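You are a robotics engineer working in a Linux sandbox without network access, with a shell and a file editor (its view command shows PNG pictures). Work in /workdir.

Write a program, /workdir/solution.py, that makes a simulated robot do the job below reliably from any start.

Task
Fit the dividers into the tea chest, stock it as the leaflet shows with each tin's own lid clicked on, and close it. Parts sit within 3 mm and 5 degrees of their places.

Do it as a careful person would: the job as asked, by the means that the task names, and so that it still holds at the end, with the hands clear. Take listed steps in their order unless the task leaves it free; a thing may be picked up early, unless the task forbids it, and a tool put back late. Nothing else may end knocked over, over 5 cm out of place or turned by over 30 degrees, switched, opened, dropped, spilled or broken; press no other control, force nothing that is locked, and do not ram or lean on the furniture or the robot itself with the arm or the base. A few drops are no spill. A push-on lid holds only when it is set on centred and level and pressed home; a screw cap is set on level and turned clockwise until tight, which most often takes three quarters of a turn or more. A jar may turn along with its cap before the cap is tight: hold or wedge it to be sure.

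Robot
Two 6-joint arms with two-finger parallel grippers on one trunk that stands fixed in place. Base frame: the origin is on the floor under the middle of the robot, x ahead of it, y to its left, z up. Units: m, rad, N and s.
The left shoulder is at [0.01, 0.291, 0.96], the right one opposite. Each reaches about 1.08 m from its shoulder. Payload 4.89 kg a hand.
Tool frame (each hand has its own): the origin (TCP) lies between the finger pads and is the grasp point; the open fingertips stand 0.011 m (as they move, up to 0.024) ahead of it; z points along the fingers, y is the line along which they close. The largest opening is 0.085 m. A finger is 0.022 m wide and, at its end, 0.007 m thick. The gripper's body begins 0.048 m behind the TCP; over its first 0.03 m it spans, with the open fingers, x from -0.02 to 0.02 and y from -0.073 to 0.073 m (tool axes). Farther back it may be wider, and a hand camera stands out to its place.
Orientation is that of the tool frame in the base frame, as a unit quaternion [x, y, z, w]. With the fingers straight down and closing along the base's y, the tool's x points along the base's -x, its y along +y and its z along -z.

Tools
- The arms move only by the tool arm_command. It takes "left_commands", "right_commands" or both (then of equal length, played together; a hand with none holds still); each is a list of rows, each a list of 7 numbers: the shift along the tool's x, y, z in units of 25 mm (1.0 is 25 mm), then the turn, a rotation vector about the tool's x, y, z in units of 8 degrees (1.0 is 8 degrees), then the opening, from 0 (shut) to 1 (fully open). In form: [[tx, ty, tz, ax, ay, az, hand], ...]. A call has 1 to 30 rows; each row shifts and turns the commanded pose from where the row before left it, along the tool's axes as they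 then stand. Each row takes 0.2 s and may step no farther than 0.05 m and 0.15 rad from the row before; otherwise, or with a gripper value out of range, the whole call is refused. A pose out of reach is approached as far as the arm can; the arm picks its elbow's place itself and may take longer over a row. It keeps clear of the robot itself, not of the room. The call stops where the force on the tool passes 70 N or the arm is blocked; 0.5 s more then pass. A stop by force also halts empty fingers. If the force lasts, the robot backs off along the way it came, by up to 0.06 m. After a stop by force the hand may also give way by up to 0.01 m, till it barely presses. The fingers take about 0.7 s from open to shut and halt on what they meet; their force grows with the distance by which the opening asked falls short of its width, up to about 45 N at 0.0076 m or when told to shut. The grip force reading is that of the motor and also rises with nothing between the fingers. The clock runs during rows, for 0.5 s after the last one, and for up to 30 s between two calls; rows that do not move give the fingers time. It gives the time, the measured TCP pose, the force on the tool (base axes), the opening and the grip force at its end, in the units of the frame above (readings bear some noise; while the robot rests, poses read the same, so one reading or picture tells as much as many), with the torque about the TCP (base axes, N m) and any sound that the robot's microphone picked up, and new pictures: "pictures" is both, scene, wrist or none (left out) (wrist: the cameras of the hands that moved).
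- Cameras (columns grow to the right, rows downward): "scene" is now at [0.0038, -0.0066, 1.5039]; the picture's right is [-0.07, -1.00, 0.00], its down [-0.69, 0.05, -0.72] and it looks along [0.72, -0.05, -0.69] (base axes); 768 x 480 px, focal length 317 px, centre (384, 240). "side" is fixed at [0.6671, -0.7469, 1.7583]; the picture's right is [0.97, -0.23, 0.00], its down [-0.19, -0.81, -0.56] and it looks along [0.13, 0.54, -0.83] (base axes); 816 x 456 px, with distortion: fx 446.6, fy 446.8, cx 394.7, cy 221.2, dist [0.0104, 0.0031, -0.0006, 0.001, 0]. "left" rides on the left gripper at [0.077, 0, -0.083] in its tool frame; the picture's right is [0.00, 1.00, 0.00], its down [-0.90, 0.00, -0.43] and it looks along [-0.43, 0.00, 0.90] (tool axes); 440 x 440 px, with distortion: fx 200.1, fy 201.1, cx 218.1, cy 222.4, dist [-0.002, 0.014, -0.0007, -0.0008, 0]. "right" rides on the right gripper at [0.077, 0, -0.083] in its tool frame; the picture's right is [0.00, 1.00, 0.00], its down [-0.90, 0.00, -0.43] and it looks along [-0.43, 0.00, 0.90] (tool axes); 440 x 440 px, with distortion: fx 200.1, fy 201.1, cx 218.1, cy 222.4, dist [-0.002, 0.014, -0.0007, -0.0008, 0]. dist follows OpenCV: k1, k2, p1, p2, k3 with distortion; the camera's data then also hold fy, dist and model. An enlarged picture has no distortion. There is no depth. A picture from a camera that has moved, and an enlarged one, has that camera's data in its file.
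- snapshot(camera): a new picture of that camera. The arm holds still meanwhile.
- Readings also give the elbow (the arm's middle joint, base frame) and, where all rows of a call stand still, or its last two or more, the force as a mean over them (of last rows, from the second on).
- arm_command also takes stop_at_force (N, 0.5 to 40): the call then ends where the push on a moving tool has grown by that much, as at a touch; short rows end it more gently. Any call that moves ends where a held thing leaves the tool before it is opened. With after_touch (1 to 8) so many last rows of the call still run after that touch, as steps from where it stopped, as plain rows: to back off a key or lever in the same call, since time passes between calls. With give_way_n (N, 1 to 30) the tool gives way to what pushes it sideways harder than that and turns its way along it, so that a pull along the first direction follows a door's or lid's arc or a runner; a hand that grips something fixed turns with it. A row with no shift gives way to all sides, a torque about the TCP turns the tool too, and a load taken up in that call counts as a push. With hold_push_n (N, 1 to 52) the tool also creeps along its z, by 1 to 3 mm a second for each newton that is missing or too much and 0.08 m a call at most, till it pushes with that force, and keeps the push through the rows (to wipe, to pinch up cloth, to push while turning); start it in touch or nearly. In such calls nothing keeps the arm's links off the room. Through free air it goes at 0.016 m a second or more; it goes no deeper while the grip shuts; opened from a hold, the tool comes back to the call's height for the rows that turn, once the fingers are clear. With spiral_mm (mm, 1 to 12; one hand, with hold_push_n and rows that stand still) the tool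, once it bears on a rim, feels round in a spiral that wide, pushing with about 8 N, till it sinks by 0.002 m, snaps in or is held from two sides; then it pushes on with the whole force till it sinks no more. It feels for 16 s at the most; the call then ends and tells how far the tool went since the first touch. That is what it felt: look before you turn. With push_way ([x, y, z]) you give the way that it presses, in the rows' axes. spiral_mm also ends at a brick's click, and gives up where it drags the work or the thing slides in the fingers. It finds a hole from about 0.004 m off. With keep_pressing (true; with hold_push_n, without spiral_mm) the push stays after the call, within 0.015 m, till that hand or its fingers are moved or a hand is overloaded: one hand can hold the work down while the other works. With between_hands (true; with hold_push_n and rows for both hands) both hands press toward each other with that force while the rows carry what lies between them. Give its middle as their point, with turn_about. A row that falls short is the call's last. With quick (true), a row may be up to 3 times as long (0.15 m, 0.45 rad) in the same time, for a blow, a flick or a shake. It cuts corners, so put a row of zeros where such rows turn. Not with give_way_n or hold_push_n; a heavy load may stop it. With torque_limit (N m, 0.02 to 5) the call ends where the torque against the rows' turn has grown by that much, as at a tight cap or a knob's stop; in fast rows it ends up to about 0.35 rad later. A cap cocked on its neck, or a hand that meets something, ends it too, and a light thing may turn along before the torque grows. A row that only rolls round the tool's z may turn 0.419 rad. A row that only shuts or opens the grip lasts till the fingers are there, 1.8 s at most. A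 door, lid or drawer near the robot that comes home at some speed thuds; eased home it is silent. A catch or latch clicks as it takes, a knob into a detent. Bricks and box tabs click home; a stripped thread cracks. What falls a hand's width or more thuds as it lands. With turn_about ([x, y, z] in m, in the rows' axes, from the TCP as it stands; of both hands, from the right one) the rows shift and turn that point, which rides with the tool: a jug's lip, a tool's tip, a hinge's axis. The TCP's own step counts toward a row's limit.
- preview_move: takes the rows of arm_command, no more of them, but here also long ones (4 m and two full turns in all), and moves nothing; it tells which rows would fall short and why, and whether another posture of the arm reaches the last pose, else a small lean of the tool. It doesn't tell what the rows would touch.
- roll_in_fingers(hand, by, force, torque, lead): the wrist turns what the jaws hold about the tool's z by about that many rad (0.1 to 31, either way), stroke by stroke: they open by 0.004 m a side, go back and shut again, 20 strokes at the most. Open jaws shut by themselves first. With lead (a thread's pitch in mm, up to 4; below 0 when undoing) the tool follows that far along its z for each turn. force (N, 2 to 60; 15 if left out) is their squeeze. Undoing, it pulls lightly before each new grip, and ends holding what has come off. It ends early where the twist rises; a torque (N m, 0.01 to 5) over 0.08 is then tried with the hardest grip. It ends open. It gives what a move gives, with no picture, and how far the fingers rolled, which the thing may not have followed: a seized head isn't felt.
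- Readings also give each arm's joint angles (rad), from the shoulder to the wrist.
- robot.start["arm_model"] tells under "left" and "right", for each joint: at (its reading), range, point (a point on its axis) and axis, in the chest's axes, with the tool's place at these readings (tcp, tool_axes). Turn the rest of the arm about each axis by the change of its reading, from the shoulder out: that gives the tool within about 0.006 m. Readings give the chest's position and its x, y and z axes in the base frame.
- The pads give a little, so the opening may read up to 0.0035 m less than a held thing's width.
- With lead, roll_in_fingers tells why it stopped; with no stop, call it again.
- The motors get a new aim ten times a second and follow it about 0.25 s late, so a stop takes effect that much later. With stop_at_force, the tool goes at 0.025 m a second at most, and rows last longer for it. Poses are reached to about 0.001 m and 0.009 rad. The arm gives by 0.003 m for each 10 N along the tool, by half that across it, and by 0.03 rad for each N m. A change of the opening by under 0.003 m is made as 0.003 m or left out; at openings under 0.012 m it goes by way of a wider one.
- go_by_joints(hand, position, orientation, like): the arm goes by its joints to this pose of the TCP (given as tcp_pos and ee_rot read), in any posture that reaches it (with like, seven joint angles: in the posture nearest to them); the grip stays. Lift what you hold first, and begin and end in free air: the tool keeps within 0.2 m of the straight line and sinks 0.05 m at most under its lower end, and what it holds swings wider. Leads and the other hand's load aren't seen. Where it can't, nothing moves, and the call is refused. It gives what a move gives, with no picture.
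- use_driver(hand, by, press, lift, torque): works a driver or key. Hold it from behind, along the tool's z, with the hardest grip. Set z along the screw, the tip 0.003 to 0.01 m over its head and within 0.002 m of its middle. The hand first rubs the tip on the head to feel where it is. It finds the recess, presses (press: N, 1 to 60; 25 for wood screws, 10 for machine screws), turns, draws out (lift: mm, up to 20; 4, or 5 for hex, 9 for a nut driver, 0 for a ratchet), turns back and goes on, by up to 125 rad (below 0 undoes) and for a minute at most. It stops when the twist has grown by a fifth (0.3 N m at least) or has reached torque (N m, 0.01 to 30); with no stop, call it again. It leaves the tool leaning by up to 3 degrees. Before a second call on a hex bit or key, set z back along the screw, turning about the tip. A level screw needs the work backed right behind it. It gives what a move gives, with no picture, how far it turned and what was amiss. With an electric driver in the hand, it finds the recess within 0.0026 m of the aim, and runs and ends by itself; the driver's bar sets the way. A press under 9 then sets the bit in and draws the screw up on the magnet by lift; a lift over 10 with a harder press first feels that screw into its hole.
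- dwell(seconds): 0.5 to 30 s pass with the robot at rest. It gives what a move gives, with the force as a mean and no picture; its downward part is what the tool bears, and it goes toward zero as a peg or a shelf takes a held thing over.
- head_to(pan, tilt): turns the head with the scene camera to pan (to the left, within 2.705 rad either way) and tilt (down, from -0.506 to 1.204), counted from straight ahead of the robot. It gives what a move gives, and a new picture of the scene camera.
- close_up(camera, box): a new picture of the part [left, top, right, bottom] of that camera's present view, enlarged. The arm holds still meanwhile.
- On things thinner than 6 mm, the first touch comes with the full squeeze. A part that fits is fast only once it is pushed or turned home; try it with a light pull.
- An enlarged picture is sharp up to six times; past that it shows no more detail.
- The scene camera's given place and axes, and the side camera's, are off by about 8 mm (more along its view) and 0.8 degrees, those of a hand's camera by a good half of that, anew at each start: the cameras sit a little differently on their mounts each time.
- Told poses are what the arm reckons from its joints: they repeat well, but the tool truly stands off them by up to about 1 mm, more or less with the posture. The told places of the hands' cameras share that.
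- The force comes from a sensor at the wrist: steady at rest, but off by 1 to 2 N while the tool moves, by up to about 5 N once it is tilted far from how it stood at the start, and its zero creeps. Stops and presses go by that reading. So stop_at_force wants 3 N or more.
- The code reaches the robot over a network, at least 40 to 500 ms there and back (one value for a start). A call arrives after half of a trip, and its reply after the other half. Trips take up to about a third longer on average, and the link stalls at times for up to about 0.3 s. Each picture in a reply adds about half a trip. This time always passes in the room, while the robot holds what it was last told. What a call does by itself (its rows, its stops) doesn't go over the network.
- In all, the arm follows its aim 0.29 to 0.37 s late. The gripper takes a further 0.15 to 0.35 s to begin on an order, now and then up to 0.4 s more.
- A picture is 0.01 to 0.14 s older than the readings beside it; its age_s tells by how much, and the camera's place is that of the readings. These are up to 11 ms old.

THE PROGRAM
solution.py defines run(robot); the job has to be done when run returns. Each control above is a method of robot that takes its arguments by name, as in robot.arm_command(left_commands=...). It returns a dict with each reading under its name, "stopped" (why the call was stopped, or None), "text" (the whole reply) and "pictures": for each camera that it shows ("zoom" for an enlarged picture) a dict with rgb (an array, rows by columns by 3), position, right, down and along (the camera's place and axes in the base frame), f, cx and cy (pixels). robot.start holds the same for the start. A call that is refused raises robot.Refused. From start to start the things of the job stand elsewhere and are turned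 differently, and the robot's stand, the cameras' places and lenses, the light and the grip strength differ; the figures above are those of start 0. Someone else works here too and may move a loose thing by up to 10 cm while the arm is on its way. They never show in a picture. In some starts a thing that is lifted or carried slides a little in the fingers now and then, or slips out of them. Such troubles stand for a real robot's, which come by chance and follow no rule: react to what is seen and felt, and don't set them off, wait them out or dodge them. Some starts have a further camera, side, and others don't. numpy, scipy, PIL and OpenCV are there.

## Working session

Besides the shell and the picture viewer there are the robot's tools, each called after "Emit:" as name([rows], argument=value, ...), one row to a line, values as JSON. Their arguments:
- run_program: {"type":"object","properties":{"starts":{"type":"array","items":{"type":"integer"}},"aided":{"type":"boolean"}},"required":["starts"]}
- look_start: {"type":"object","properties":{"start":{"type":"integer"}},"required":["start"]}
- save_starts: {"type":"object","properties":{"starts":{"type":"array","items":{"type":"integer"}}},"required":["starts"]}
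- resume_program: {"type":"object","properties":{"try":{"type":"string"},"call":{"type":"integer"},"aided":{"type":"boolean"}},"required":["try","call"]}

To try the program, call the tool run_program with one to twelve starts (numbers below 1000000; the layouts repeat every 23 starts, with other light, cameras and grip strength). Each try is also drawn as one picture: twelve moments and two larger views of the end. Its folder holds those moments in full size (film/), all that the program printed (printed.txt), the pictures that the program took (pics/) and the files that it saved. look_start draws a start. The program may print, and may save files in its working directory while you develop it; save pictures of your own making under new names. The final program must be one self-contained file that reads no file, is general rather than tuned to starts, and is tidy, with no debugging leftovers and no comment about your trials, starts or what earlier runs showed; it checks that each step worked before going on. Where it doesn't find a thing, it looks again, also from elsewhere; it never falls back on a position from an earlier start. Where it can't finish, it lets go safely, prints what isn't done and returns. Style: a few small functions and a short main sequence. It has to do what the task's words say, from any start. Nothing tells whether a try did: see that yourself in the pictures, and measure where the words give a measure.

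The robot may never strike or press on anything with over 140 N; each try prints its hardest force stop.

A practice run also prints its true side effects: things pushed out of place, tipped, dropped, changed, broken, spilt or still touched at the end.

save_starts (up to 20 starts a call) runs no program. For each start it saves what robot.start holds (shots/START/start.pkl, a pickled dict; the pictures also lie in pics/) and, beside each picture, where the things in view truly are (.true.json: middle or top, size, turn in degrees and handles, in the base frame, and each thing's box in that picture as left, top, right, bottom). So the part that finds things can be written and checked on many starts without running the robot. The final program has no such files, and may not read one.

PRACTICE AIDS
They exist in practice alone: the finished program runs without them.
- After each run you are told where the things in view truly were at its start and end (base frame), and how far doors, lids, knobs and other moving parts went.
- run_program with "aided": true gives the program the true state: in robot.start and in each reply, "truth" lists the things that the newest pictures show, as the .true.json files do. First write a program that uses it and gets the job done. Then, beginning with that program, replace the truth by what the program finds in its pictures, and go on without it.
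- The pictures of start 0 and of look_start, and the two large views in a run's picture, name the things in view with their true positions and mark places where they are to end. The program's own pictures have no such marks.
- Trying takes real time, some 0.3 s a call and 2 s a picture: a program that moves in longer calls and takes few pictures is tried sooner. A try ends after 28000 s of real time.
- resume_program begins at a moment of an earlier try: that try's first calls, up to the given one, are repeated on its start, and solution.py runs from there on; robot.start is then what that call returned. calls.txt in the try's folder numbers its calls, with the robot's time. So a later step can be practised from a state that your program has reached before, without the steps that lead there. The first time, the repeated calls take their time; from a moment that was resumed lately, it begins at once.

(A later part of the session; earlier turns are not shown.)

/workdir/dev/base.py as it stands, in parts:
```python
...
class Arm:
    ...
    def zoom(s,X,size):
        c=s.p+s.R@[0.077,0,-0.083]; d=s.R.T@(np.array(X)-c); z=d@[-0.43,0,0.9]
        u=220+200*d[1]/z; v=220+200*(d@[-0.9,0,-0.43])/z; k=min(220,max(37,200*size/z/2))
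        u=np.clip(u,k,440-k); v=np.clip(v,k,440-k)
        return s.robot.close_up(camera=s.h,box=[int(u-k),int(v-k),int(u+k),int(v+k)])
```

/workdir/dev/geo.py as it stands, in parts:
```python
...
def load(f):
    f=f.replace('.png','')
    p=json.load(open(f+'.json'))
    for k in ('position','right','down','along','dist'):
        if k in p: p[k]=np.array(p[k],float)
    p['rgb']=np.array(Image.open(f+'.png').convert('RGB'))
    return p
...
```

Emit:
run_program(starts=[174,159,160,138,139,140,141,142,143,144,145,146])

```text
start 174: the program ran to its end; ended at 1311 s after 566 calls; force stops 0; side effects: none; picture: runs/037_start174/film.png
truly, at the start (base frame, m): tea chest middle [0.801, 0.043, 0.777], turned -93.0 degrees; long divider middle [0.758, 0.38, 0.768], turned -94.0 degrees; short divider middle [0.656, 0.387, 0.768], turned -94.0 degrees; short divider middle [0.69, 0.384, 0.768], turned -94.0 degrees; short divider middle [0.724, 0.382, 0.768], turned -94.0 degrees; red tea tin middle [0.976, -0.168, 0.768], turned 57.0 degrees; green tea tin middle [0.733, -0.137, 0.768], turned -129.0 degrees; blue tea tin middle [0.635, -0.137, 0.768], turned -20.0 degrees; yellow tea tin middle [0.872, -0.234, 0.768], turned 61.0 degrees; teal tea bag carton middle [0.659, 0.159, 0.77], turned -62.0 degrees; white tea bag carton middle [0.663, -0.048, 0.77], turned 162.0 degrees; purple tea bag carton middle [0.962, -0.273, 0.77], turned -59.0 degrees; orange tea bag carton middle [0.655, -0.304, 0.77], turned -82.0 degrees; tea chest lid middle [0.894, 0.331, 0.757], turned -90.0 degrees; red tin lid middle [0.989, -0.457, 0.745], turned -33.0 degrees; green tin lid middle [0.873, -0.151, 0.745], turned -128.0 degrees
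truly, at the end (base frame, m): tea chest middle [0.804, 0.042, 0.777], turned -93.0 degrees; long divider middle [0.804, 0.042, 0.77], turned -93.0 degrees; short divider middle [0.801, -0.015, 0.77], turned 176.0 degrees; short divider middle [0.805, 0.043, 0.77], turned 177.0 degrees; short divider middle [0.807, 0.1, 0.77], turned 177.0 degrees; red tea tin middle [0.835, 0.069, 0.776], turned 78.0 degrees; green tea tin middle [0.828, -0.045, 0.776], turned 177.0 degrees; blue tea tin middle [0.838, 0.126, 0.776], turned 26.0 degrees; yellow tea tin middle [0.831, 0.012, 0.776], turned -1.0 degrees; teal tea bag carton middle [0.774, 0.015, 0.778], turned -94.0 degrees; white tea bag carton middle [0.782, 0.131, 0.778], turned 177.0 degrees; purple tea bag carton middle [0.769, -0.041, 0.778], turned -94.0 degrees; orange tea bag carton middle [0.777, 0.074, 0.778], turned -93.0 degrees; tea chest lid middle [0.803, 0.043, 0.826], turned -93.0 degrees; red tin lid middle [0.835, 0.069, 0.802], turned -20.0 degrees; green tin lid middle [0.828, -0.045, 0.802], turned -150.0 degrees

start 159: the program ran to its end; ended at 1449 s after 605 calls; force stops 0; side effects: none; picture: runs/037_start159/film.png
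truly, at the start (base frame, m): tea chest middle [0.833, 0.077, 0.777], turned -98.0 degrees; long divider middle [0.762, 0.453, 0.768], turned -59.0 degrees; short divider middle [0.674, 0.401, 0.768], turned -59.0 degrees; short divider middle [0.703, 0.418, 0.768], turned -59.0 degrees; short divider middle [0.732, 0.436, 0.768], turned -59.0 degrees; red tea tin middle [0.969, 0.119, 0.768], turned 96.0 degrees; green tea tin middle [0.789, -0.114, 0.768], turned 18.0 degrees; blue tea tin middle [0.675, -0.09, 0.768], turned 24.0 degrees; yellow tea tin middle [0.619, -0.188, 0.768], turned -106.0 degrees; teal tea bag carton middle [0.687, 0.216, 0.77], turned 88.0 degrees; white tea bag carton middle [0.628, -0.29, 0.77], turned -93.0 degrees; purple tea bag carton middle [0.771, -0.44, 0.77], turned 62.0 degrees; orange tea bag carton middle [0.792, -0.237, 0.77], turned 12.0 degrees; tea chest lid middle [0.992, 0.432, 0.757], turned 108.0 degrees; red tin lid middle [0.706, -0.325, 0.745], turned 6.0 degrees; green tin lid middle [0.875, -0.16, 0.745], turned -72.0 degrees
truly, at the end (base frame, m): tea chest middle [0.834, 0.077, 0.777], turned -97.0 degrees; long divider middle [0.835, 0.078, 0.77], turned -97.0 degrees; short divider middle [0.827, 0.02, 0.77], turned -8.0 degrees; short divider middle [0.835, 0.078, 0.77], turned -7.0 degrees; short divider middle [0.842, 0.135, 0.77], turned -8.0 degrees; red tea tin middle [0.866, 0.101, 0.776], turned 151.0 degrees; green tea tin middle [0.852, -0.012, 0.776], turned -65.0 degrees; blue tea tin middle [0.874, 0.159, 0.776], turned 65.0 degrees; yellow tea tin middle [0.858, 0.045, 0.776], turned -90.0 degrees; teal tea bag carton middle [0.803, 0.052, 0.778], turned 83.0 degrees; white tea bag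 carton middle [0.818, 0.167, 0.778], turned -98.0 degrees; purple tea bag carton middle [0.795, -0.005, 0.778], turned 81.0 degrees; orange tea bag carton middle [0.809, 0.111, 0.778], turned -8.0 degrees; tea chest lid middle [0.834, 0.078, 0.826], turned 83.0 degrees; red tin lid middle [0.866, 0.101, 0.802], turned 37.0 degrees; green tin lid middle [0.852, -0.012, 0.802], turned -128.0 degrees

start 160: the program ran to its end; ended at 968 s after 369 calls; force stops 0; side effects: none; picture: runs/037_start160/film.png
truly, at the start (base frame, m): tea chest middle [0.819, 0.072, 0.777], turned -179.0 degrees; long divider middle [0.725, 0.339, 0.768], turned -102.0 degrees; short divider middle [0.626, 0.361, 0.768], turned -102.0 degrees; short divider middle [0.659, 0.354, 0.768], turned -102.0 degrees; short divider middle [0.692, 0.346, 0.768], turned -102.0 degrees; red tea tin middle [0.642, -0.004, 0.768], turned 70.0 degrees; green tea tin middle [0.932, -0.043, 0.768], turned 100.0 degrees; blue tea tin middle [0.722, -0.149, 0.768], turned 74.0 degrees; yellow tea tin middle [1.08, -0.239, 0.768], turned 1.0 degrees; teal tea bag carton middle [0.643, -0.115, 0.77], turned 26.0 degrees; white tea bag carton middle [0.813, -0.304, 0.77], turned -167.0 degrees; purple tea bag carton middle [0.618, -0.405, 0.77], turned 87.0 degrees; orange tea bag carton middle [0.652, -0.287, 0.77], turned 143.0 degrees; tea chest lid middle [0.914, 0.435, 0.757], turned 74.0 degrees; red tin lid middle [0.811, -0.204, 0.745], turned 81.0 degrees; green tin lid middle [0.818, 0.215, 0.745], turned -109.0 degrees
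truly, at the end (base frame, m): tea chest middle [0.99, 0.263, 0.777], turned 89.0 degrees; long divider middle [0.97, 0.261, 0.794], turned 55.0 degrees; short divider middle [0.626, 0.361, 0.768], turned -102.0 degrees; short divider middle [0.659, 0.354, 0.768], turned -102.0 degrees; short divider middle [0.692, 0.346, 0.768], turned -102.0 degrees; red tea tin middle [0.642, -0.004, 0.768], turned 70.0 degrees; green tea tin middle [0.932, -0.043, 0.768], turned 100.0 degrees; blue tea tin middle [0.722, -0.149, 0.768], turned 74.0 degrees; yellow tea tin middle [1.08, -0.239, 0.768], turned 1.0 degrees; teal tea bag carton middle [0.643, -0.115, 0.77], turned 26.0 degrees; white tea bag carton middle [0.813, -0.304, 0.77], turned -167.0 degrees; purple tea bag carton middle [0.618, -0.405, 0.77], turned 87.0 degrees; orange tea bag carton middle [0.652, -0.287, 0.77], turned 143.0 degrees; tea chest lid middle [0.757, 0.148, 0.757], turned 60.0 degrees; red tin lid middle [0.811, -0.204, 0.745], turned 81.0 degrees; green tin lid middle [1.084, 0.35, 0.745], turned -76.0 degrees
Stopped: the long divider could not be fitted. Not in place: tea chest lid, long divider, short divider 1, short divider 2, short divider 3, white tea bag carton, orange tea bag carton, teal tea bag carton, purple tea bag carton, red tea tin, yellow tea tin, green tea tin, blue tea tin, red tin lid, yellow tin lid, green tin lid, blue tin lid.

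start 138: the program ran to its end; ended at 1477 s after 700 calls; force stops 0; side effects: none; picture: runs/037_start138/film.png
truly, at the start (base frame, m): tea chest middle [0.788, 0.068, 0.777], turned -10.0 degrees; long divider middle [0.78, 0.322, 0.768], turned -101.0 degrees; short divider middle [0.68, 0.342, 0.768], turned -101.0 degrees; short divider middle [0.714, 0.335, 0.768], turned -101.0 degrees; short divider middle [0.747, 0.329, 0.768], turned -101.0 degrees; red tea tin middle [0.986, 0.108, 0.768], turned 157.0 degrees; green tea tin middle [0.806, -0.309, 0.768], turned -64.0 degrees; blue tea tin middle [0.953, -0.533, 0.768], turned -168.0 degrees; yellow tea tin middle [0.707, -0.375, 0.768], turned -111.0 degrees; teal tea bag carton middle [0.795, -0.094, 0.77], turned 114.0 degrees; white tea bag carton middle [0.705, -0.206, 0.77], turned -81.0 degrees; purple tea bag carton middle [1.021, -0.331, 0.77], turned -22.0 degrees; orange tea bag carton middle [0.799, -0.529, 0.77], turned -147.0 degrees; tea chest lid middle [1.067, 0.326, 0.757], turned 134.0 degrees; red tin lid middle [1.104, -0.459, 0.745], turned -172.0 degrees; green tin lid middle [0.914, -0.094, 0.745], turned 131.0 degrees
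truly, at the end (base frame, m): tea chest middle [0.79, 0.072, 0.777], turned -10.0 degrees; long divider middle [0.79, 0.072, 0.77], turned 170.0 degrees; short divider middle [0.847, 0.061, 0.77], turned -100.0 degrees; short divider middle [0.79, 0.072, 0.77], turned -100.0 degrees; short divider middle [0.733, 0.082, 0.77], turned -100.0 degrees; red tea tin middle [0.768, 0.106, 0.776], turned 98.0 degrees; green tea tin middle [0.881, 0.084, 0.776], turned -22.0 degrees; blue tea tin middle [0.71, 0.116, 0.776], turned -44.0 degrees; yellow tea tin middle [0.824, 0.094, 0.776], turned -54.0 degrees; teal tea bag carton middle [0.812, 0.039, 0.778], turned 168.0 degrees; white tea bag carton middle [0.699, 0.059, 0.778], turned -101.0 degrees; purple tea bag carton middle [0.87, 0.028, 0.778], turned -11.0 degrees; orange tea bag carton middle [0.755, 0.05, 0.778], turned -101.0 degrees; tea chest lid middle [0.789, 0.072, 0.826], turned 170.0 degrees; red tin lid middle [0.768, 0.106, 0.802], turned -121.0 degrees; green tin lid middle [0.881, 0.084, 0.802], turned 164.0 degrees

start 139: the program ran to its end; ended at 1595 s after 684 calls; force stops 0; side effects: none; picture: runs/037_start139/film.png
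truly, at the start (base frame, m): tea chest middle [0.873, 0.135, 0.777], turned 78.0 degrees; long divider middle [0.75, 0.461, 0.768], turned -99.0 degrees; short divider middle [0.65, 0.478, 0.768], turned -99.0 degrees; short divider middle [0.683, 0.472, 0.768], turned -99.0 degrees; short divider middle [0.717, 0.467, 0.768], turned -99.0 degrees; red tea tin middle [0.714, 0.256, 0.768], turned -137.0 degrees; green tea tin middle [1.022, -0.104, 0.768], turned 112.0 degrees; blue tea tin middle [0.618, -0.144, 0.768], turned -84.0 degrees; yellow tea tin middle [0.744, -0.162, 0.768], turned 151.0 degrees; teal tea bag carton middle [0.707, -0.068, 0.77], turned -54.0 degrees; white tea bag carton middle [0.634, 0.122, 0.77], turned -61.0 degrees; purple tea bag carton middle [0.727, 0.02, 0.77], turned 109.0 degrees; orange tea bag carton middle [1.036, -0.227, 0.77], turned -73.0 degrees; tea chest lid middle [0.895, 0.439, 0.757], turned -88.0 degrees; red tin lid middle [0.778, -0.261, 0.745], turned 141.0 degrees; green tin lid middle [0.733, 0.177, 0.745], turned 93.0 degrees
truly, at the end (base frame, m): tea chest middle [0.878, 0.135, 0.777], turned 78.0 degrees; long divider middle [0.878, 0.135, 0.77], turned -102.0 degrees; short divider middle [0.89, 0.192, 0.77], turned 168.0 degrees; short divider middle [0.879, 0.136, 0.77], turned 168.0 degrees; short divider middle [0.866, 0.079, 0.77], turned 168.0 degrees; red tea tin middle [0.844, 0.113, 0.776], turned -118.0 degrees; green tea tin middle [0.868, 0.225, 0.776], turned 135.0 degrees; blue tea tin middle [0.833, 0.056, 0.776], turned -33.0 degrees; yellow tea tin middle [0.858, 0.17, 0.776], turned 14.0 degrees; teal tea bag carton middle [0.912, 0.157, 0.778], turned -102.0 degrees; white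 tea bag carton middle [0.888, 0.044, 0.778], turned -100.0 degrees; purple tea bag carton middle [0.924, 0.214, 0.778], turned 81.0 degrees; orange tea bag carton middle [0.899, 0.101, 0.778], turned -102.0 degrees; tea chest lid middle [0.879, 0.136, 0.826], turned -102.0 degrees; red tin lid middle [0.844, 0.113, 0.802], turned 155.0 degrees; green tin lid middle [0.868, 0.225, 0.802], turned 33.0 degrees

start 140: the program ran to its end; ended at 1434 s after 628 calls; force stops 0; side effects: none; picture: runs/037_start140/film.png
truly, at the start (base frame, m): tea chest middle [0.736, 0.057, 0.777], turned 138.0 degrees; long divider middle [0.724, 0.38, 0.768], turned -90.0 degrees; short divider middle [0.622, 0.38, 0.768], turned -90.0 degrees; short divider middle [0.656, 0.38, 0.768], turned -90.0 degrees; short divider middle [0.69, 0.38, 0.768], turned -90.0 degrees; red tea tin middle [0.792, -0.286, 0.768], turned 88.0 degrees; green tea tin middle [0.968, -0.044, 0.768], turned -124.0 degrees; blue tea tin middle [0.868, -0.388, 0.768], turned 11.0 degrees; yellow tea tin middle [0.907, -0.149, 0.768], turned 168.0 degrees; teal tea bag carton middle [0.701, -0.311, 0.77], turned -61.0 degrees; white tea bag carton middle [0.645, -0.21, 0.77], turned -155.0 degrees; purple tea bag carton middle [0.769, -0.15, 0.77], turned -54.0 degrees; orange tea bag carton middle [0.71, -0.447, 0.77], turned -173.0 degrees; tea chest lid middle [0.874, 0.447, 0.757], turned -73.0 degrees; red tin lid middle [0.829, -0.474, 0.745], turned 58.0 degrees; green tin lid middle [0.96, 0.121, 0.745], turned -13.0 degrees
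truly, at the end (base frame, m): tea chest middle [0.736, 0.054, 0.777], turned 139.0 degrees; long divider middle [0.736, 0.054, 0.77], turned 139.0 degrees; short divider middle [0.693, 0.093, 0.77], turned -132.0 degrees; short divider middle [0.736, 0.054, 0.77], turned -131.0 degrees; short divider middle [0.78, 0.016, 0.77], turned -131.0 degrees; red tea tin middle [0.74, 0.013, 0.776], turned 97.0 degrees; green tea tin middle [0.651, 0.09, 0.776], turned 105.0 degrees; blue tea tin middle [0.783, -0.024, 0.776], turned -72.0 degrees; yellow tea tin middle [0.695, 0.051, 0.776], turned -159.0 degrees; teal tea bag carton middle [0.734, 0.096, 0.778], turned -41.0 degrees; white tea bag carton middle [0.82, 0.019, 0.778], turned -131.0 degrees; purple tea bag carton middle [0.69, 0.133, 0.778], turned -40.0 degrees; orange tea bag carton middle [0.776, 0.057, 0.778], turned -132.0 degrees; tea chest lid middle [0.735, 0.053, 0.826], turned -41.0 degrees; red tin lid middle [0.74, 0.013, 0.802], turned 130.0 degrees; green tin lid middle [0.651, 0.09, 0.802], turned 10.0 degrees

start 141: the program ran to its end; ended at 1314 s after 623 calls; force stops 0; side effects: none; picture: runs/037_start141/film.png
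truly, at the start (base frame, m): tea chest middle [0.741, 0.222, 0.777], turned 82.0 degrees; long divider middle [0.775, 0.537, 0.768], turned -90.0 degrees; short divider middle [0.673, 0.538, 0.768], turned -90.0 degrees; short divider middle [0.707, 0.537, 0.768], turned -90.0 degrees; short divider middle [0.741, 0.537, 0.768], turned -90.0 degrees; red tea tin middle [0.678, -0.019, 0.768], turned 33.0 degrees; green tea tin middle [0.9, -0.154, 0.768], turned -1.0 degrees; blue tea tin middle [0.659, -0.3, 0.768], turned 145.0 degrees; yellow tea tin middle [0.797, -0.213, 0.768], turned 102.0 degrees; teal tea bag carton middle [0.85, 0.027, 0.77], turned 169.0 degrees; white tea bag carton middle [0.609, -0.119, 0.77], turned 100.0 degrees; purple tea bag carton middle [0.819, -0.339, 0.77], turned 55.0 degrees; orange tea bag carton middle [0.767, -0.087, 0.77], turned 82.0 degrees; tea chest lid middle [0.983, 0.546, 0.757], turned 17.0 degrees; red tin lid middle [0.992, -0.265, 0.745], turned 76.0 degrees; green tin lid middle [0.891, 0.241, 0.745], turned 17.0 degrees
truly, at the end (base frame, m): tea chest middle [0.745, 0.222, 0.777], turned 82.0 degrees; long divider middle [0.745, 0.222, 0.77], turned -98.0 degrees; short divider middle [0.753, 0.28, 0.77], turned 173.0 degrees; short divider middle [0.745, 0.223, 0.77], turned 172.0 degrees; short divider middle [0.737, 0.165, 0.77], turned -8.0 degrees; red tea tin middle [0.714, 0.197, 0.776], turned 54.0 degrees; green tea tin middle [0.729, 0.312, 0.776], turned 161.0 degrees; blue tea tin middle [0.705, 0.14, 0.776], turned 178.0 degrees; yellow tea tin middle [0.721, 0.255, 0.776], turned 107.0 degrees; teal tea bag carton middle [0.778, 0.247, 0.778], turned 172.0 degrees; white tea bag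 carton middle [0.762, 0.132, 0.778], turned 82.0 degrees; purple tea bag carton middle [0.786, 0.305, 0.778], turned 82.0 degrees; orange tea bag carton middle [0.769, 0.19, 0.778], turned 82.0 degrees; tea chest lid middle [0.746, 0.223, 0.826], turned 82.0 degrees; red tin lid middle [0.714, 0.197, 0.802], turned 94.0 degrees; green tin lid middle [0.729, 0.312, 0.802], turned -40.0 degrees

start 142: the program ran to its end; ended at 1194 s after 509 calls; force stops 0; side effects: none; picture: runs/037_start142/film.png
truly, at the start (base frame, m): tea chest middle [0.854, 0.027, 0.777], turned -98.0 degrees; long divider middle [0.795, 0.342, 0.768], turned -91.0 degrees; short divider middle [0.693, 0.344, 0.768], turned -91.0 degrees; short divider middle [0.727, 0.344, 0.768], turned -91.0 degrees; short divider middle [0.761, 0.343, 0.768], turned -91.0 degrees; red tea tin middle [0.636, -0.367, 0.768], turned 73.0 degrees; green tea tin middle [0.806, -0.372, 0.768], turned 163.0 degrees; blue tea tin middle [0.878, -0.466, 0.768], turned 4.0 degrees; yellow tea tin middle [0.708, -0.452, 0.768], turned 24.0 degrees; teal tea bag carton middle [0.908, -0.186, 0.77], turned -67.0 degrees; white tea bag carton middle [1.025, -0.273, 0.77], turned -22.0 degrees; purple tea bag carton middle [0.72, -0.256, 0.77], turned -85.0 degrees; orange tea bag carton middle [0.731, -0.164, 0.77], turned 23.0 degrees; tea chest lid middle [0.959, 0.43, 0.757], turned 95.0 degrees; red tin lid middle [0.899, -0.268, 0.745], turned 114.0 degrees; green tin lid middle [0.688, 0.067, 0.745], turned 57.0 degrees
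truly, at the end (base frame, m): tea chest middle [0.853, 0.028, 0.777], turned -98.0 degrees; long divider middle [0.854, 0.027, 0.77], turned -98.0 degrees; short divider middle [0.846, -0.03, 0.77], turned 172.0 degrees; short divider middle [0.854, 0.027, 0.77], turned 172.0 degrees; short divider middle [0.861, 0.085, 0.77], turned 172.0 degrees; red tea tin middle [0.886, 0.052, 0.776], turned 81.0 degrees; green tea tin middle [0.87, -0.062, 0.776], turned 115.0 degrees; blue tea tin middle [0.895, 0.111, 0.776], turned 38.0 degrees; yellow tea tin middle [0.879, -0.004, 0.776], turned 47.0 degrees; teal tea bag carton middle [0.82, 0.003, 0.778], turned 82.0 degrees; white tea bag carton middle [0.835, 0.117, 0.778], turned -8.0 degrees; purple tea bag carton middle [0.814, -0.055, 0.778], turned -99.0 degrees; orange tea bag carton middle [0.828, 0.06, 0.778], turned -7.0 degrees; tea chest lid middle [0.853, 0.028, 0.826], turned 82.0 degrees; red tin lid middle [0.886, 0.052, 0.802], turned 103.0 degrees; green tin lid middle [0.87, -0.062, 0.802], turned -2.0 degrees

start 143: the program ran to its end; ended at 1411 s after 621 calls; force stops 0; side effects: none; picture: runs/037_start143/film.png
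truly, at the start (base frame, m): tea chest middle [0.803, 0.196, 0.777], turned -91.0 degrees; long divider middle [0.739, 0.469, 0.768], turned -101.0 degrees; short divider middle [0.638, 0.488, 0.768], turned -101.0 degrees; short divider middle [0.672, 0.482, 0.768], turned -101.0 degrees; short divider middle [0.705, 0.475, 0.768], turned -101.0 degrees; red tea tin middle [0.654, 0.293, 0.768], turned 131.0 degrees; green tea tin middle [0.786, 0.015, 0.768], turned -126.0 degrees; blue tea tin middle [0.77, -0.304, 0.768], turned -65.0 degrees; yellow tea tin middle [0.659, -0.287, 0.768], turned -106.0 degrees; teal tea bag carton middle [0.921, 0.091, 0.77], turned 25.0 degrees; white tea bag carton middle [0.717, -0.091, 0.77], turned 179.0 degrees; purple tea bag carton middle [0.955, -0.196, 0.77], turned 121.0 degrees; orange tea bag carton middle [0.627, -0.13, 0.77], turned 144.0 degrees; tea chest lid middle [0.909, 0.486, 0.757], turned -100.0 degrees; red tin lid middle [0.991, -0.287, 0.745], turned -143.0 degrees; green tin lid middle [0.93, -0.005, 0.745], turned -104.0 degrees
truly, at the end (base frame, m): tea chest middle [0.806, 0.197, 0.777], turned -92.0 degrees; long divider middle [0.807, 0.196, 0.77], turned -92.0 degrees; short divider middle [0.805, 0.138, 0.77], turned 178.0 degrees; short divider middle [0.806, 0.197, 0.77], turned 178.0 degrees; short divider middle [0.808, 0.255, 0.77], turned 179.0 degrees; red tea tin middle [0.836, 0.224, 0.776], turned 101.0 degrees; green tea tin middle [0.833, 0.109, 0.776], turned -171.0 degrees; blue tea tin middle [0.839, 0.282, 0.776], turned 21.0 degrees; yellow tea tin middle [0.834, 0.167, 0.776], turned -89.0 degrees; teal tea bag carton middle [0.777, 0.169, 0.778], turned -2.0 degrees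; white tea bag carton middle [0.781, 0.284, 0.778], turned 178.0 degrees; purple tea bag carton middle [0.774, 0.11, 0.778], turned 88.0 degrees; orange tea bag carton middle [0.779, 0.227, 0.778], turned 178.0 degrees; tea chest lid middle [0.806, 0.196, 0.826], turned -92.0 degrees; red tin lid middle [0.836, 0.224, 0.802], turned -73.0 degrees; green tin lid middle [0.833, 0.109, 0.802], turned -92.0 degrees

start 144: the program ran to its end; ended at 1332 s after 606 calls; force stops 0; side effects: none; picture: runs/037_start144/film.png
truly, at the start (base frame, m): tea chest middle [0.837, 0.113, 0.777], turned 148.0 degrees; long divider middle [0.793, 0.427, 0.768], turned -99.0 degrees; short divider middle [0.692, 0.443, 0.768], turned -99.0 degrees; short divider middle [0.726, 0.438, 0.768], turned -99.0 degrees; short divider middle [0.759, 0.432, 0.768], turned -99.0 degrees; red tea tin middle [0.627, -0.132, 0.768], turned -93.0 degrees; green tea tin middle [0.617, -0.25, 0.768], turned -133.0 degrees; blue tea tin middle [1.021, -0.185, 0.768], turned -31.0 degrees; yellow tea tin middle [0.75, -0.264, 0.768], turned 107.0 degrees; teal tea bag carton middle [1.036, -0.107, 0.77], turned -83.0 degrees; white tea bag carton middle [0.906, -0.303, 0.77], turned 35.0 degrees; purple tea bag carton middle [0.7, -0.064, 0.77], turned -8.0 degrees; orange tea bag carton middle [0.685, -0.41, 0.77], turned -117.0 degrees; tea chest lid middle [0.932, 0.448, 0.757], turned -76.0 degrees; red tin lid middle [0.945, -0.417, 0.745], turned -54.0 degrees; green tin lid middle [0.704, -0.158, 0.745], turned -68.0 degrees
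truly, at the end (base frame, m): tea chest middle [0.839, 0.114, 0.777], turned 147.0 degrees; long divider middle [0.839, 0.114, 0.77], turned 147.0 degrees; short divider middle [0.79, 0.145, 0.77], turned -122.0 degrees; short divider middle [0.839, 0.114, 0.77], turned -123.0 degrees; short divider middle [0.888, 0.083, 0.77], turned -123.0 degrees; red tea tin middle [0.849, 0.074, 0.776], turned -67.0 degrees; green tea tin middle [0.751, 0.137, 0.776], turned -120.0 degrees; blue tea tin middle [0.897, 0.043, 0.776], turned -23.0 degrees; yellow tea tin middle [0.799, 0.106, 0.776], turned 135.0 degrees; teal tea bag carton middle [0.829, 0.153, 0.778], turned -33.0 degrees; white tea bag carton middle [0.927, 0.091, 0.778], turned 56.0 degrees; purple tea bag carton middle [0.782, 0.185, 0.778], turned -33.0 degrees; orange tea bag carton middle [0.878, 0.123, 0.778], turned -33.0 degrees; tea chest lid middle [0.839, 0.114, 0.826], turned -33.0 degrees; red tin lid middle [0.849, 0.074, 0.802], turned 62.0 degrees; green tin lid middle [0.751, 0.137, 0.802], turned -29.0 degrees

start 145: the program ran to its end; ended at 1405 s after 626 calls; force stops 0; side effects: none; picture: runs/037_start145/film.png
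truly, at the start (base frame, m): tea chest middle [0.723, 0.16, 0.777], turned 10.0 degrees; long divider middle [0.73, 0.485, 0.768], turned -83.0 degrees; short divider middle [0.628, 0.473, 0.768], turned -83.0 degrees; short divider middle [0.662, 0.477, 0.768], turned -83.0 degrees; short divider middle [0.696, 0.481, 0.768], turned -83.0 degrees; red tea tin middle [0.951, -0.211, 0.768], turned 89.0 degrees; green tea tin middle [0.852, -0.042, 0.768], turned -128.0 degrees; blue tea tin middle [0.648, -0.227, 0.768], turned 149.0 degrees; yellow tea tin middle [0.795, -0.143, 0.768], turned -69.0 degrees; teal tea bag carton middle [0.726, 0.014, 0.77], turned 26.0 degrees; white tea bag carton middle [0.684, -0.069, 0.77], turned -60.0 degrees; purple tea bag carton middle [0.731, -0.303, 0.77], turned -8.0 degrees; orange tea bag carton middle [0.979, -0.093, 0.77], turned -35.0 degrees; tea chest lid middle [0.876, 0.444, 0.757], turned -91.0 degrees; red tin lid middle [0.964, -0.304, 0.745], turned 15.0 degrees; green tin lid middle [0.904, 0.253, 0.745], turned 80.0 degrees
truly, at the end (base frame, m): tea chest middle [0.725, 0.158, 0.777], turned 10.0 degrees; long divider middle [0.725, 0.158, 0.77], turned 10.0 degrees; short divider middle [0.782, 0.168, 0.77], turned -80.0 degrees; short divider middle [0.725, 0.158, 0.77], turned -80.0 degrees; short divider middle [0.668, 0.148, 0.77], turned -80.0 degrees; red tea tin middle [0.692, 0.181, 0.776], turned 37.0 degrees; green tea tin middle [0.805, 0.201, 0.776], turned -47.0 degrees; blue tea tin middle [0.636, 0.171, 0.776], turned 118.0 degrees; yellow tea tin middle [0.748, 0.191, 0.776], turned 21.0 degrees; teal tea bag carton middle [0.759, 0.134, 0.778], turned -81.0 degrees; white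 tea bag carton middle [0.645, 0.114, 0.778], turned -80.0 degrees; purple tea bag carton middle [0.815, 0.145, 0.778], turned 9.0 degrees; orange tea bag carton middle [0.701, 0.125, 0.778], turned 9.0 degrees; tea chest lid middle [0.724, 0.158, 0.826], turned -170.0 degrees; red tin lid middle [0.692, 0.181, 0.802], turned -40.0 degrees; green tin lid middle [0.805, 0.201, 0.802], turned 127.0 degrees

start 146: the program ran to its end; ended at 1331 s after 570 calls; force stops 0; side effects: none; picture: runs/037_start146/film.png
truly, at the start (base frame, m): tea chest middle [0.824, 0.111, 0.777], turned -93.0 degrees; long divider middle [0.723, 0.406, 0.768], turned -90.0 degrees; short divider middle [0.621, 0.405, 0.768], turned -90.0 degrees; short divider middle [0.655, 0.405, 0.768], turned -90.0 degrees; short divider middle [0.689, 0.406, 0.768], turned -90.0 degrees; red tea tin middle [0.955, -0.153, 0.768], turned -14.0 degrees; green tea tin middle [0.771, -0.382, 0.768], turned -112.0 degrees; blue tea tin middle [0.642, -0.163, 0.768], turned -112.0 degrees; yellow tea tin middle [0.674, -0.283, 0.768], turned -102.0 degrees; teal tea bag carton middle [0.684, 0.147, 0.77], turned 8.0 degrees; white tea bag carton middle [0.669, -0.405, 0.77], turned -133.0 degrees; purple tea bag carton middle [0.953, -0.243, 0.77], turned -13.0 degrees; orange tea bag carton middle [0.852, -0.157, 0.77], turned -67.0 degrees; tea chest lid middle [0.887, 0.431, 0.757], turned -178.0 degrees; red tin lid middle [0.768, -0.181, 0.745], turned 70.0 degrees; green tin lid middle [0.7, 0.004, 0.745], turned 73.0 degrees
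truly, at the end (base frame, m): tea chest middle [0.825, 0.113, 0.777], turned -93.0 degrees; long divider middle [0.825, 0.113, 0.77], turned -93.0 degrees; short divider middle [0.822, 0.055, 0.77], turned 177.0 degrees; short divider middle [0.826, 0.113, 0.77], turned 177.0 degrees; short divider middle [0.828, 0.171, 0.77], turned 177.0 degrees; red tea tin middle [0.856, 0.139, 0.776], turned 13.0 degrees; green tea tin middle [0.849, 0.025, 0.776], turned -157.0 degrees; blue tea tin middle [0.86, 0.197, 0.776], turned -78.0 degrees; yellow tea tin middle [0.852, 0.083, 0.776], turned -90.0 degrees; teal tea bag carton middle [0.794, 0.085, 0.778], turned -4.0 degrees; white tea bag carton middle [0.801, 0.202, 0.778], turned -94.0 degrees; purple tea bag carton middle [0.791, 0.029, 0.778], turned -4.0 degrees; orange tea bag carton middle [0.797, 0.144, 0.778], turned -94.0 degrees; tea chest lid middle [0.826, 0.112, 0.826], turned -93.0 degrees; red tin lid middle [0.856, 0.139, 0.802], turned -49.0 degrees; green tin lid middle [0.849, 0.025, 0.802], turned 23.0 degrees
```

View /workdir/runs/037_start160/film.png

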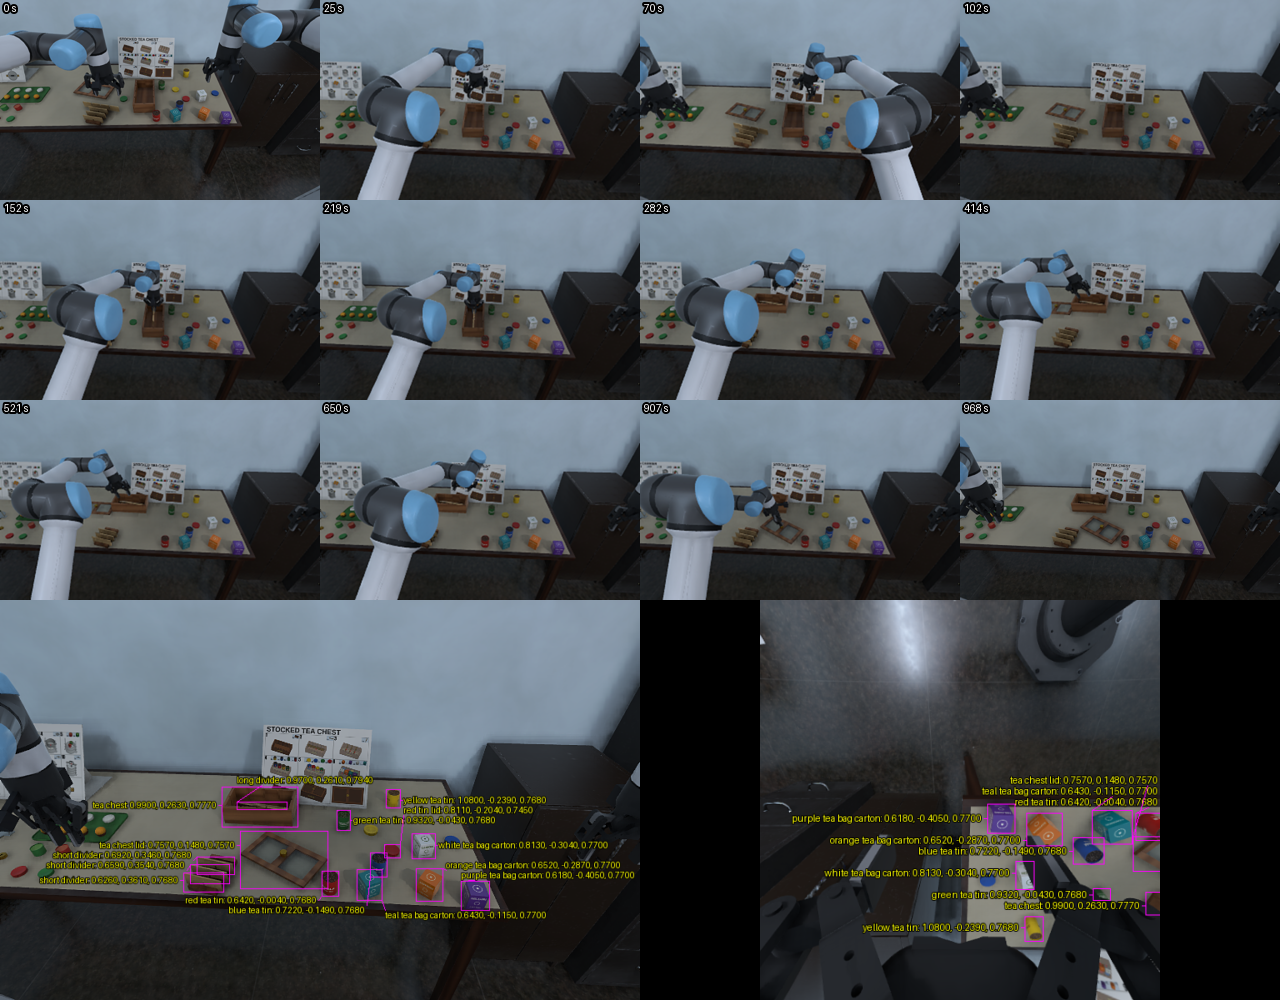

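```bash
cd /workdir; python3 - <<'E'
import glob,json,re,numpy as np
from PIL import Image, ImageDraw
fs=sorted(glob.glob('/workdir/runs/037_start160/pics/*zoom.png'),key=lambda f:int(f.split('/')[-1].split('_')[0]))
print(len(fs))
def sheet(fs,out,w=213,n=9):
    W=Image.new('RGB',(w*n,w*((len(fs)+n-1)//n)))
    for k,f in enumerate(fs):
        im=Image.open(f).convert('RGB').point(lambda v:min(255,int(v*1.5))); im.thumbnail((w,w)); ImageDraw.Draw(im).text((2,2),f.split('/')[-1][:3],fill='yellow'); W.paste(im,(k%n*w,k//n*w))
    W.save(out)
sheet(fs[16:70],'/tmp/a.png'); sheet(fs[70:124],'/tmp/b.png')
E
cat runs/037_start160/calls.txt | awk 'NR>45{printf "%s:%s(%.0f)%s ", $1,substr($4,1,1),$2, ($5?" "$5" "$6" "$7:"")} END{print ""}' | cut -c1-2500
```

```text
133
46:a(147) 47:a(152) 48:c(152) 49:c(153) 50:a(155) 51:a(160) 52:a(163) 53:a(164) 54:a(166) 55:c(166) 56:c(167) 57:a(169) 58:a(174) 59:a(177) 60:a(179) 61:a(181) 62:c(181) 63:c(182) 64:a(184) 65:a(189) 66:a(192) 67:a(194) 68:a(196) 69:c(196) 70:c(197) 71:a(198) 72:a(204) 73:a(207) 74:a(209) 75:a(211) 76:c(211) 77:c(212) 78:a(214) 79:a(219) 80:a(222) 81:a(224) 82:a(226) 83:c(226) 84:c(227) 85:a(234) 86:c(234) 87:a(237) 88:a(239) 89:a(241) 90:a(246) 91:c(247) 92:a(264) 93:c(264) 94:a(267) 95:c(267) 96:a(270) 97:c(271) 98:a(282) 99:a(285) 100:c(285) 101:c(286) 102:c(286) 103:a(288) 104:a(290) 105:a(297) 106:c(297) 107:a(308) 108:c(309) 109:a(311) 110:c(311) 111:a(314) 112:c(314) 113:a(319) 114:c(319) 115:a(322) 116:c(323) 117:a(326) 118:c(326) 119:a(330) 120:a(334) 121:c(335) 122:a(338) 123:c(338) 124:a(341) 125:a(346) 126:c(346) 127:a(350) 128:c(350) 129:a(355) 130:a(359) 131:c(360) 132:a(364) 133:a(369) 134:c(369) 135:a(372) 136:c(372) 137:a(376) 138:c(376) 139:a(388) 140:a(393) 141:c(394) 142:a(396) 143:a(398)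 144:a(402) 145:c(403) 146:a(414) 147:c(414) 148:a(416) 149:c(417) 150:a(419) 151:c(420) 152:a(424) 153:c(424) 154:a(428) 155:c(428) 156:a(431) 157:c(432) 158:a(436) 159:a(440) 160:c(440) 161:a(443) 162:c(443) 163:a(447) 164:a(452) 165:c(452) 166:a(455) 167:c(455) 168:a(460) 169:a(465) 170:c(465) 171:a(470) 172:a(474) 173:c(474) 174:a(477) 175:c(477) 176:a(481) 177:c(481) 178:a(493) 179:a(498) 180:c(498) 181:a(501) 182:a(502) 183:a(507) 184:c(508) 185:a(521) 186:c(521) 187:a(524) 188:c(524) 189:a(526) 190:c(526) 191:a(531) 192:c(532) 193:a(535) 194:c(535) 195:a(538) 196:c(539) 197:a(543) 198:a(547) 199:c(547) 200:a(550) 201:c(551) 202:a(554) 203:a(559) 204:c(559) 205:a(562) 206:c(562) 207:a(568) 208:a(572) 209:c(572) 210:a(577) 211:a(582) 212:c(582) 213:a(584) 214:c(585) 215:a(589) 216:c(589) 217:a(602) 218:a(606) 219:c(607) 220:a(609) 221:a(610) 222:a(615) 223:c(616) 224:a(631) 225:c(632) 226:a(634) 227:c(634) 228:a(638) 229:c(638) 230:a(650) 231:a(652) 232:a(659) 233:c(659) 234:a(675) 235:c(676) 236:a(678) 237:c(678) 238:a(682) 239:c(682) 240:a(695) 241:a(702) 242:a(707) 243:c(707) 244:c(708) 245:c(708) 246:a(713) 247:a(717) 248:a(719) 249:a(726) 250:c(726) 251:a(728) 252:a(731) 253:a(733) 254:a(734) 255:a(737) 256:a(739) 257:c(739) 258:c(740) 259:c(740) 260:a(746) 261:a(749) 262:a(752) 263:a(754) 264:c(754) 265:a(756) 266:a(758) 267:a(760) 268:a(762) 269:a(765) 270:a(767) 271:c(767) 272:c(768) 273:c(768) 274:a(774) 275:a(777) 276:a(780) 277:a(782) 27
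```

View /tmp/a.png

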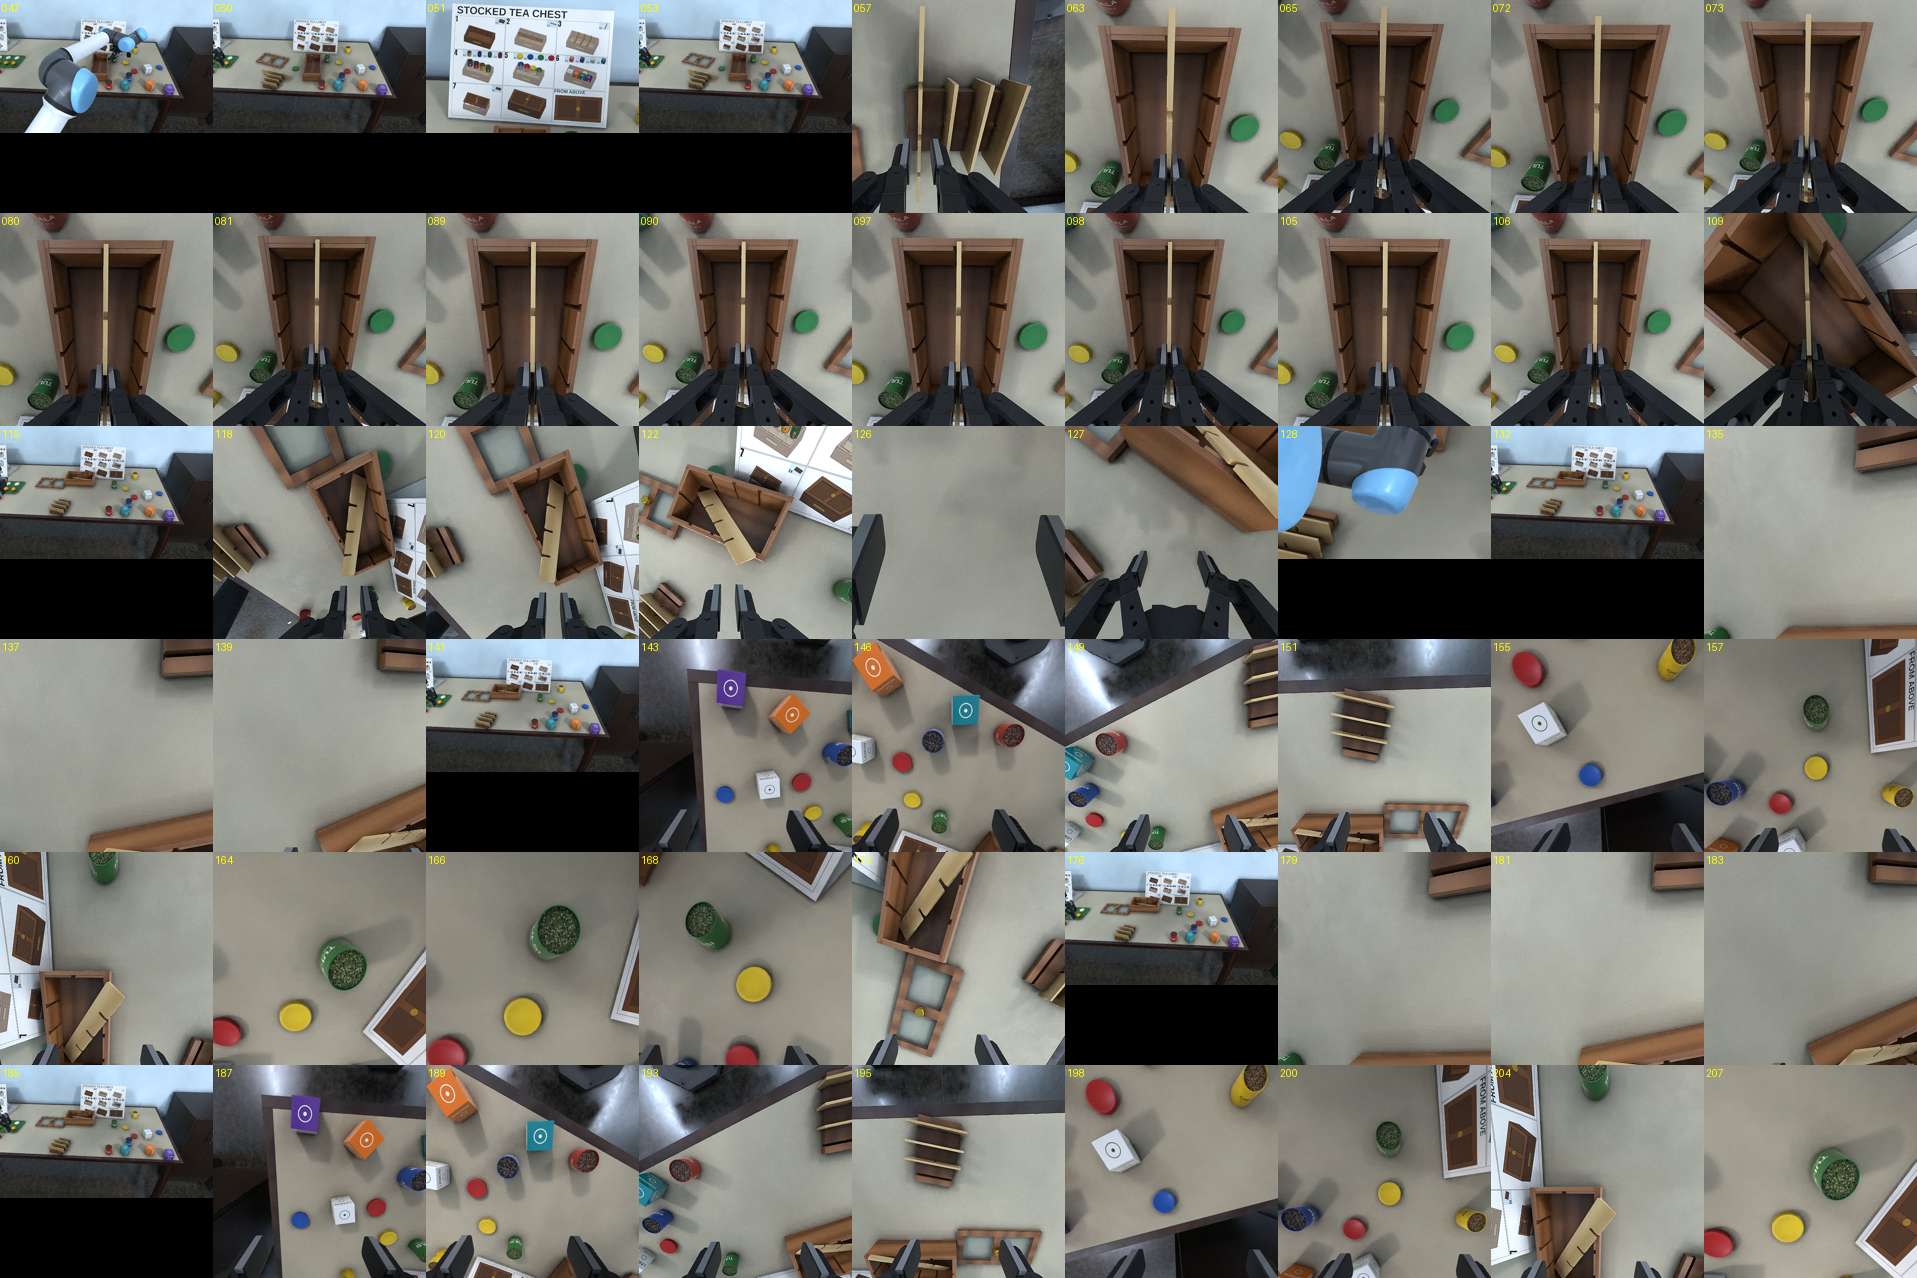

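```bash
cd /workdir; python3 - <<'E'
import glob,json,re,numpy as np
from PIL import Image, ImageDraw
d='/workdir/runs/037_start160/pics/'
ns=['057','063','065','072','073','080','081','089','090','097','098','105','106','109']
for n in ns:
    j=json.load(open(d+n+'_zoom.json')); print(n, np.round(np.array(j['position'])*1000,1), np.round(j['along'],3), np.round(j['right'],3), round(j['f']))
W=Image.new('RGB',(440*4,880))
for k,n in enumerate(['065','073','081','090','098','106','109','057']):
    im=Image.open(d+n+'_zoom.png').convert('RGB').point(lambda v:min(255,int(v*1.5))); ImageDraw.Draw(im).text((2,2),n,fill='yellow'); W.paste(im,(k%4*440,k//4*440))
W.save('/tmp/a.png')
E
sed -n 38,92p runs/037_start160/calls.txt | awk '{printf "%s:%s(%.1f) ", $1,substr($4,1,1),$2-p; p=$2} END{print ""}'; sed -n 226,262p src/p4_arm.py
```

```text
057 [708.9 264.6 912.1] [ 0.088  0.421 -0.903] [-0.979  0.204 -0.001] 278
063 [743.6  71.  956. ] [ 0.43   0.014 -0.903] [-0.034  0.999 -0.001] 257
065 [743.6  71.  956. ] [ 0.43   0.014 -0.903] [-0.034  0.999 -0.001] 222
072 [739.8  71.1 951.7] [ 0.47   0.011 -0.883] [-0.024  1.    -0.   ] 253
073 [739.8  71.1 951.7] [ 0.47   0.011 -0.883] [-0.024  1.    -0.   ] 226
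080 [753.3  70.8 958.2] [ 0.389  0.011 -0.921] [-0.023  1.     0.003] 253
081 [753.3  70.8 958.2] [ 0.389  0.011 -0.921] [-0.023  1.     0.003] 219
089 [757.8  71.8 963.4] [ 0.358  0.01  -0.934] [-0.024  1.     0.002] 258
090 [757.8  71.7 963.4] [ 0.358  0.01  -0.934] [-0.024  1.     0.002] 218
097 [758.4  71.4 963.3] [ 0.356  0.01  -0.935] [-0.024  1.     0.002] 258
098 [758.4  71.4 963.3] [ 0.356  0.01  -0.935] [-0.024  1.     0.002] 218
105 [757.9  71.5 963.2] [ 0.358  0.011 -0.934] [-0.025  1.     0.002] 258
106 [757.9  71.5 963.2] [ 0.358  0.011 -0.934] [-0.025  1.     0.002] 218
109 [1010.   298.2  904.5] [-0.193 -0.215 -0.957] [ 0.731 -0.682  0.006] 212
38:c(102.3) 39:c(14.4) 40:c(0.6) 41:a(16.3) 42:a(4.2) 43:c(0.2) 44:a(2.6) 45:a(4.1) 46:a(2.2) 47:a(5.2) 48:c(0.3) 49:c(0.6) 50:a(1.9) 51:a(5.3) 52:a(2.4) 53:a(1.7) 54:a(1.8) 55:c(0.3) 56:c(0.6) 57:a(1.9) 58:a(5.2) 59:a(3.2) 60:a(1.8) 61:a(1.8) 62:c(0.3) 63:c(0.6) 64:a(2.0) 65:a(5.0) 66:a(3.2) 67:a(2.0) 68:a(1.7) 69:c(0.3) 70:c(0.6) 71:a(1.8) 72:a(5.3) 73:a(3.3) 74:a(2.0) 75:a(2.0) 76:c(0.3) 77:c(0.5) 78:a(1.9) 79:a(5.2) 80:a(3.3) 81:a(2.0) 82:a(1.7) 83:c(0.3) 84:c(0.6) 85:a(7.2) 86:c(0.3) 87:a(2.4) 88:a(2.2) 89:a(1.9) 90:a(5.6) 91:c(0.3) 92:a(17.2) 
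    def outline(self):
        """Points on the hand and on what it holds, in the tool frame."""
        points = hand_points(max(self.opening, self.width, 0))
        if self.load:
            edges = np.concatenate([part.edges for part in self.load.shape.parts] + [self.load.shape.skin])
            points = np.concatenate([points, carried(self.grip, edges)])
        return points

    def ground(self, things):
        return Ground([thing for thing in things if thing is not self.load], 10)

    def above(self, T, things, least=0):
        """The pose drawn upward, in the plane between the jaws, till it is clear of the things."""
        way = unit(Z - T[2, 1] * T[:3, 1])
        poses = pose(np.outer(np.arange(least, 240, 3), way)) @ T
        clear = self.lack(self.ground(things), poses, self.outline()) <= -CLEARANCE
        return poses[clear.argmax() if clear.any() else -1]

    def travel(self, goal, things):
        """Goes over the things to the goal, by way of home if need be."""
        ground, points = self.ground(things), self.outline()
        for stops in ([self.aim, goal], [self.aim, self.home, goal]):
            routes = [self.route(A, B, ground, points) for A, B in zip(stops, stops[1:])]
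            if all(routes):
                return self.follow_through(sum(routes, []))
        raise NoRoom(f'no way for the {self.side} arm')

    def aims(self, target):
        """Tool poses at the target in many orientations, and a cost that is low for upright ones."""
        outward = np.arctan2(*(target - self.base)[1::-1]) / DEG
        swing, lean, yaw = grid(np.arange(-90, 91, 30), np.arange(0, 61, 6), np.arange(0, 360, 15)).T
        return pose(target) @ spin(Z, outward + swing) @ spin(Y, -lean) @ spin(Z, yaw) @ DOWN, lean / 20 + abs(swing) / 200

    def viewpoint(self, target, distance, things, liking=lambda T: 0):
        """A tool pose from which the hand's camera sees the target clear of the fingers."""
        T, cost = self.aims(target)
        T = T @ pose(-self.eye.mount[:3, 3] - distance * unit(Z - 0.14 * X))
```

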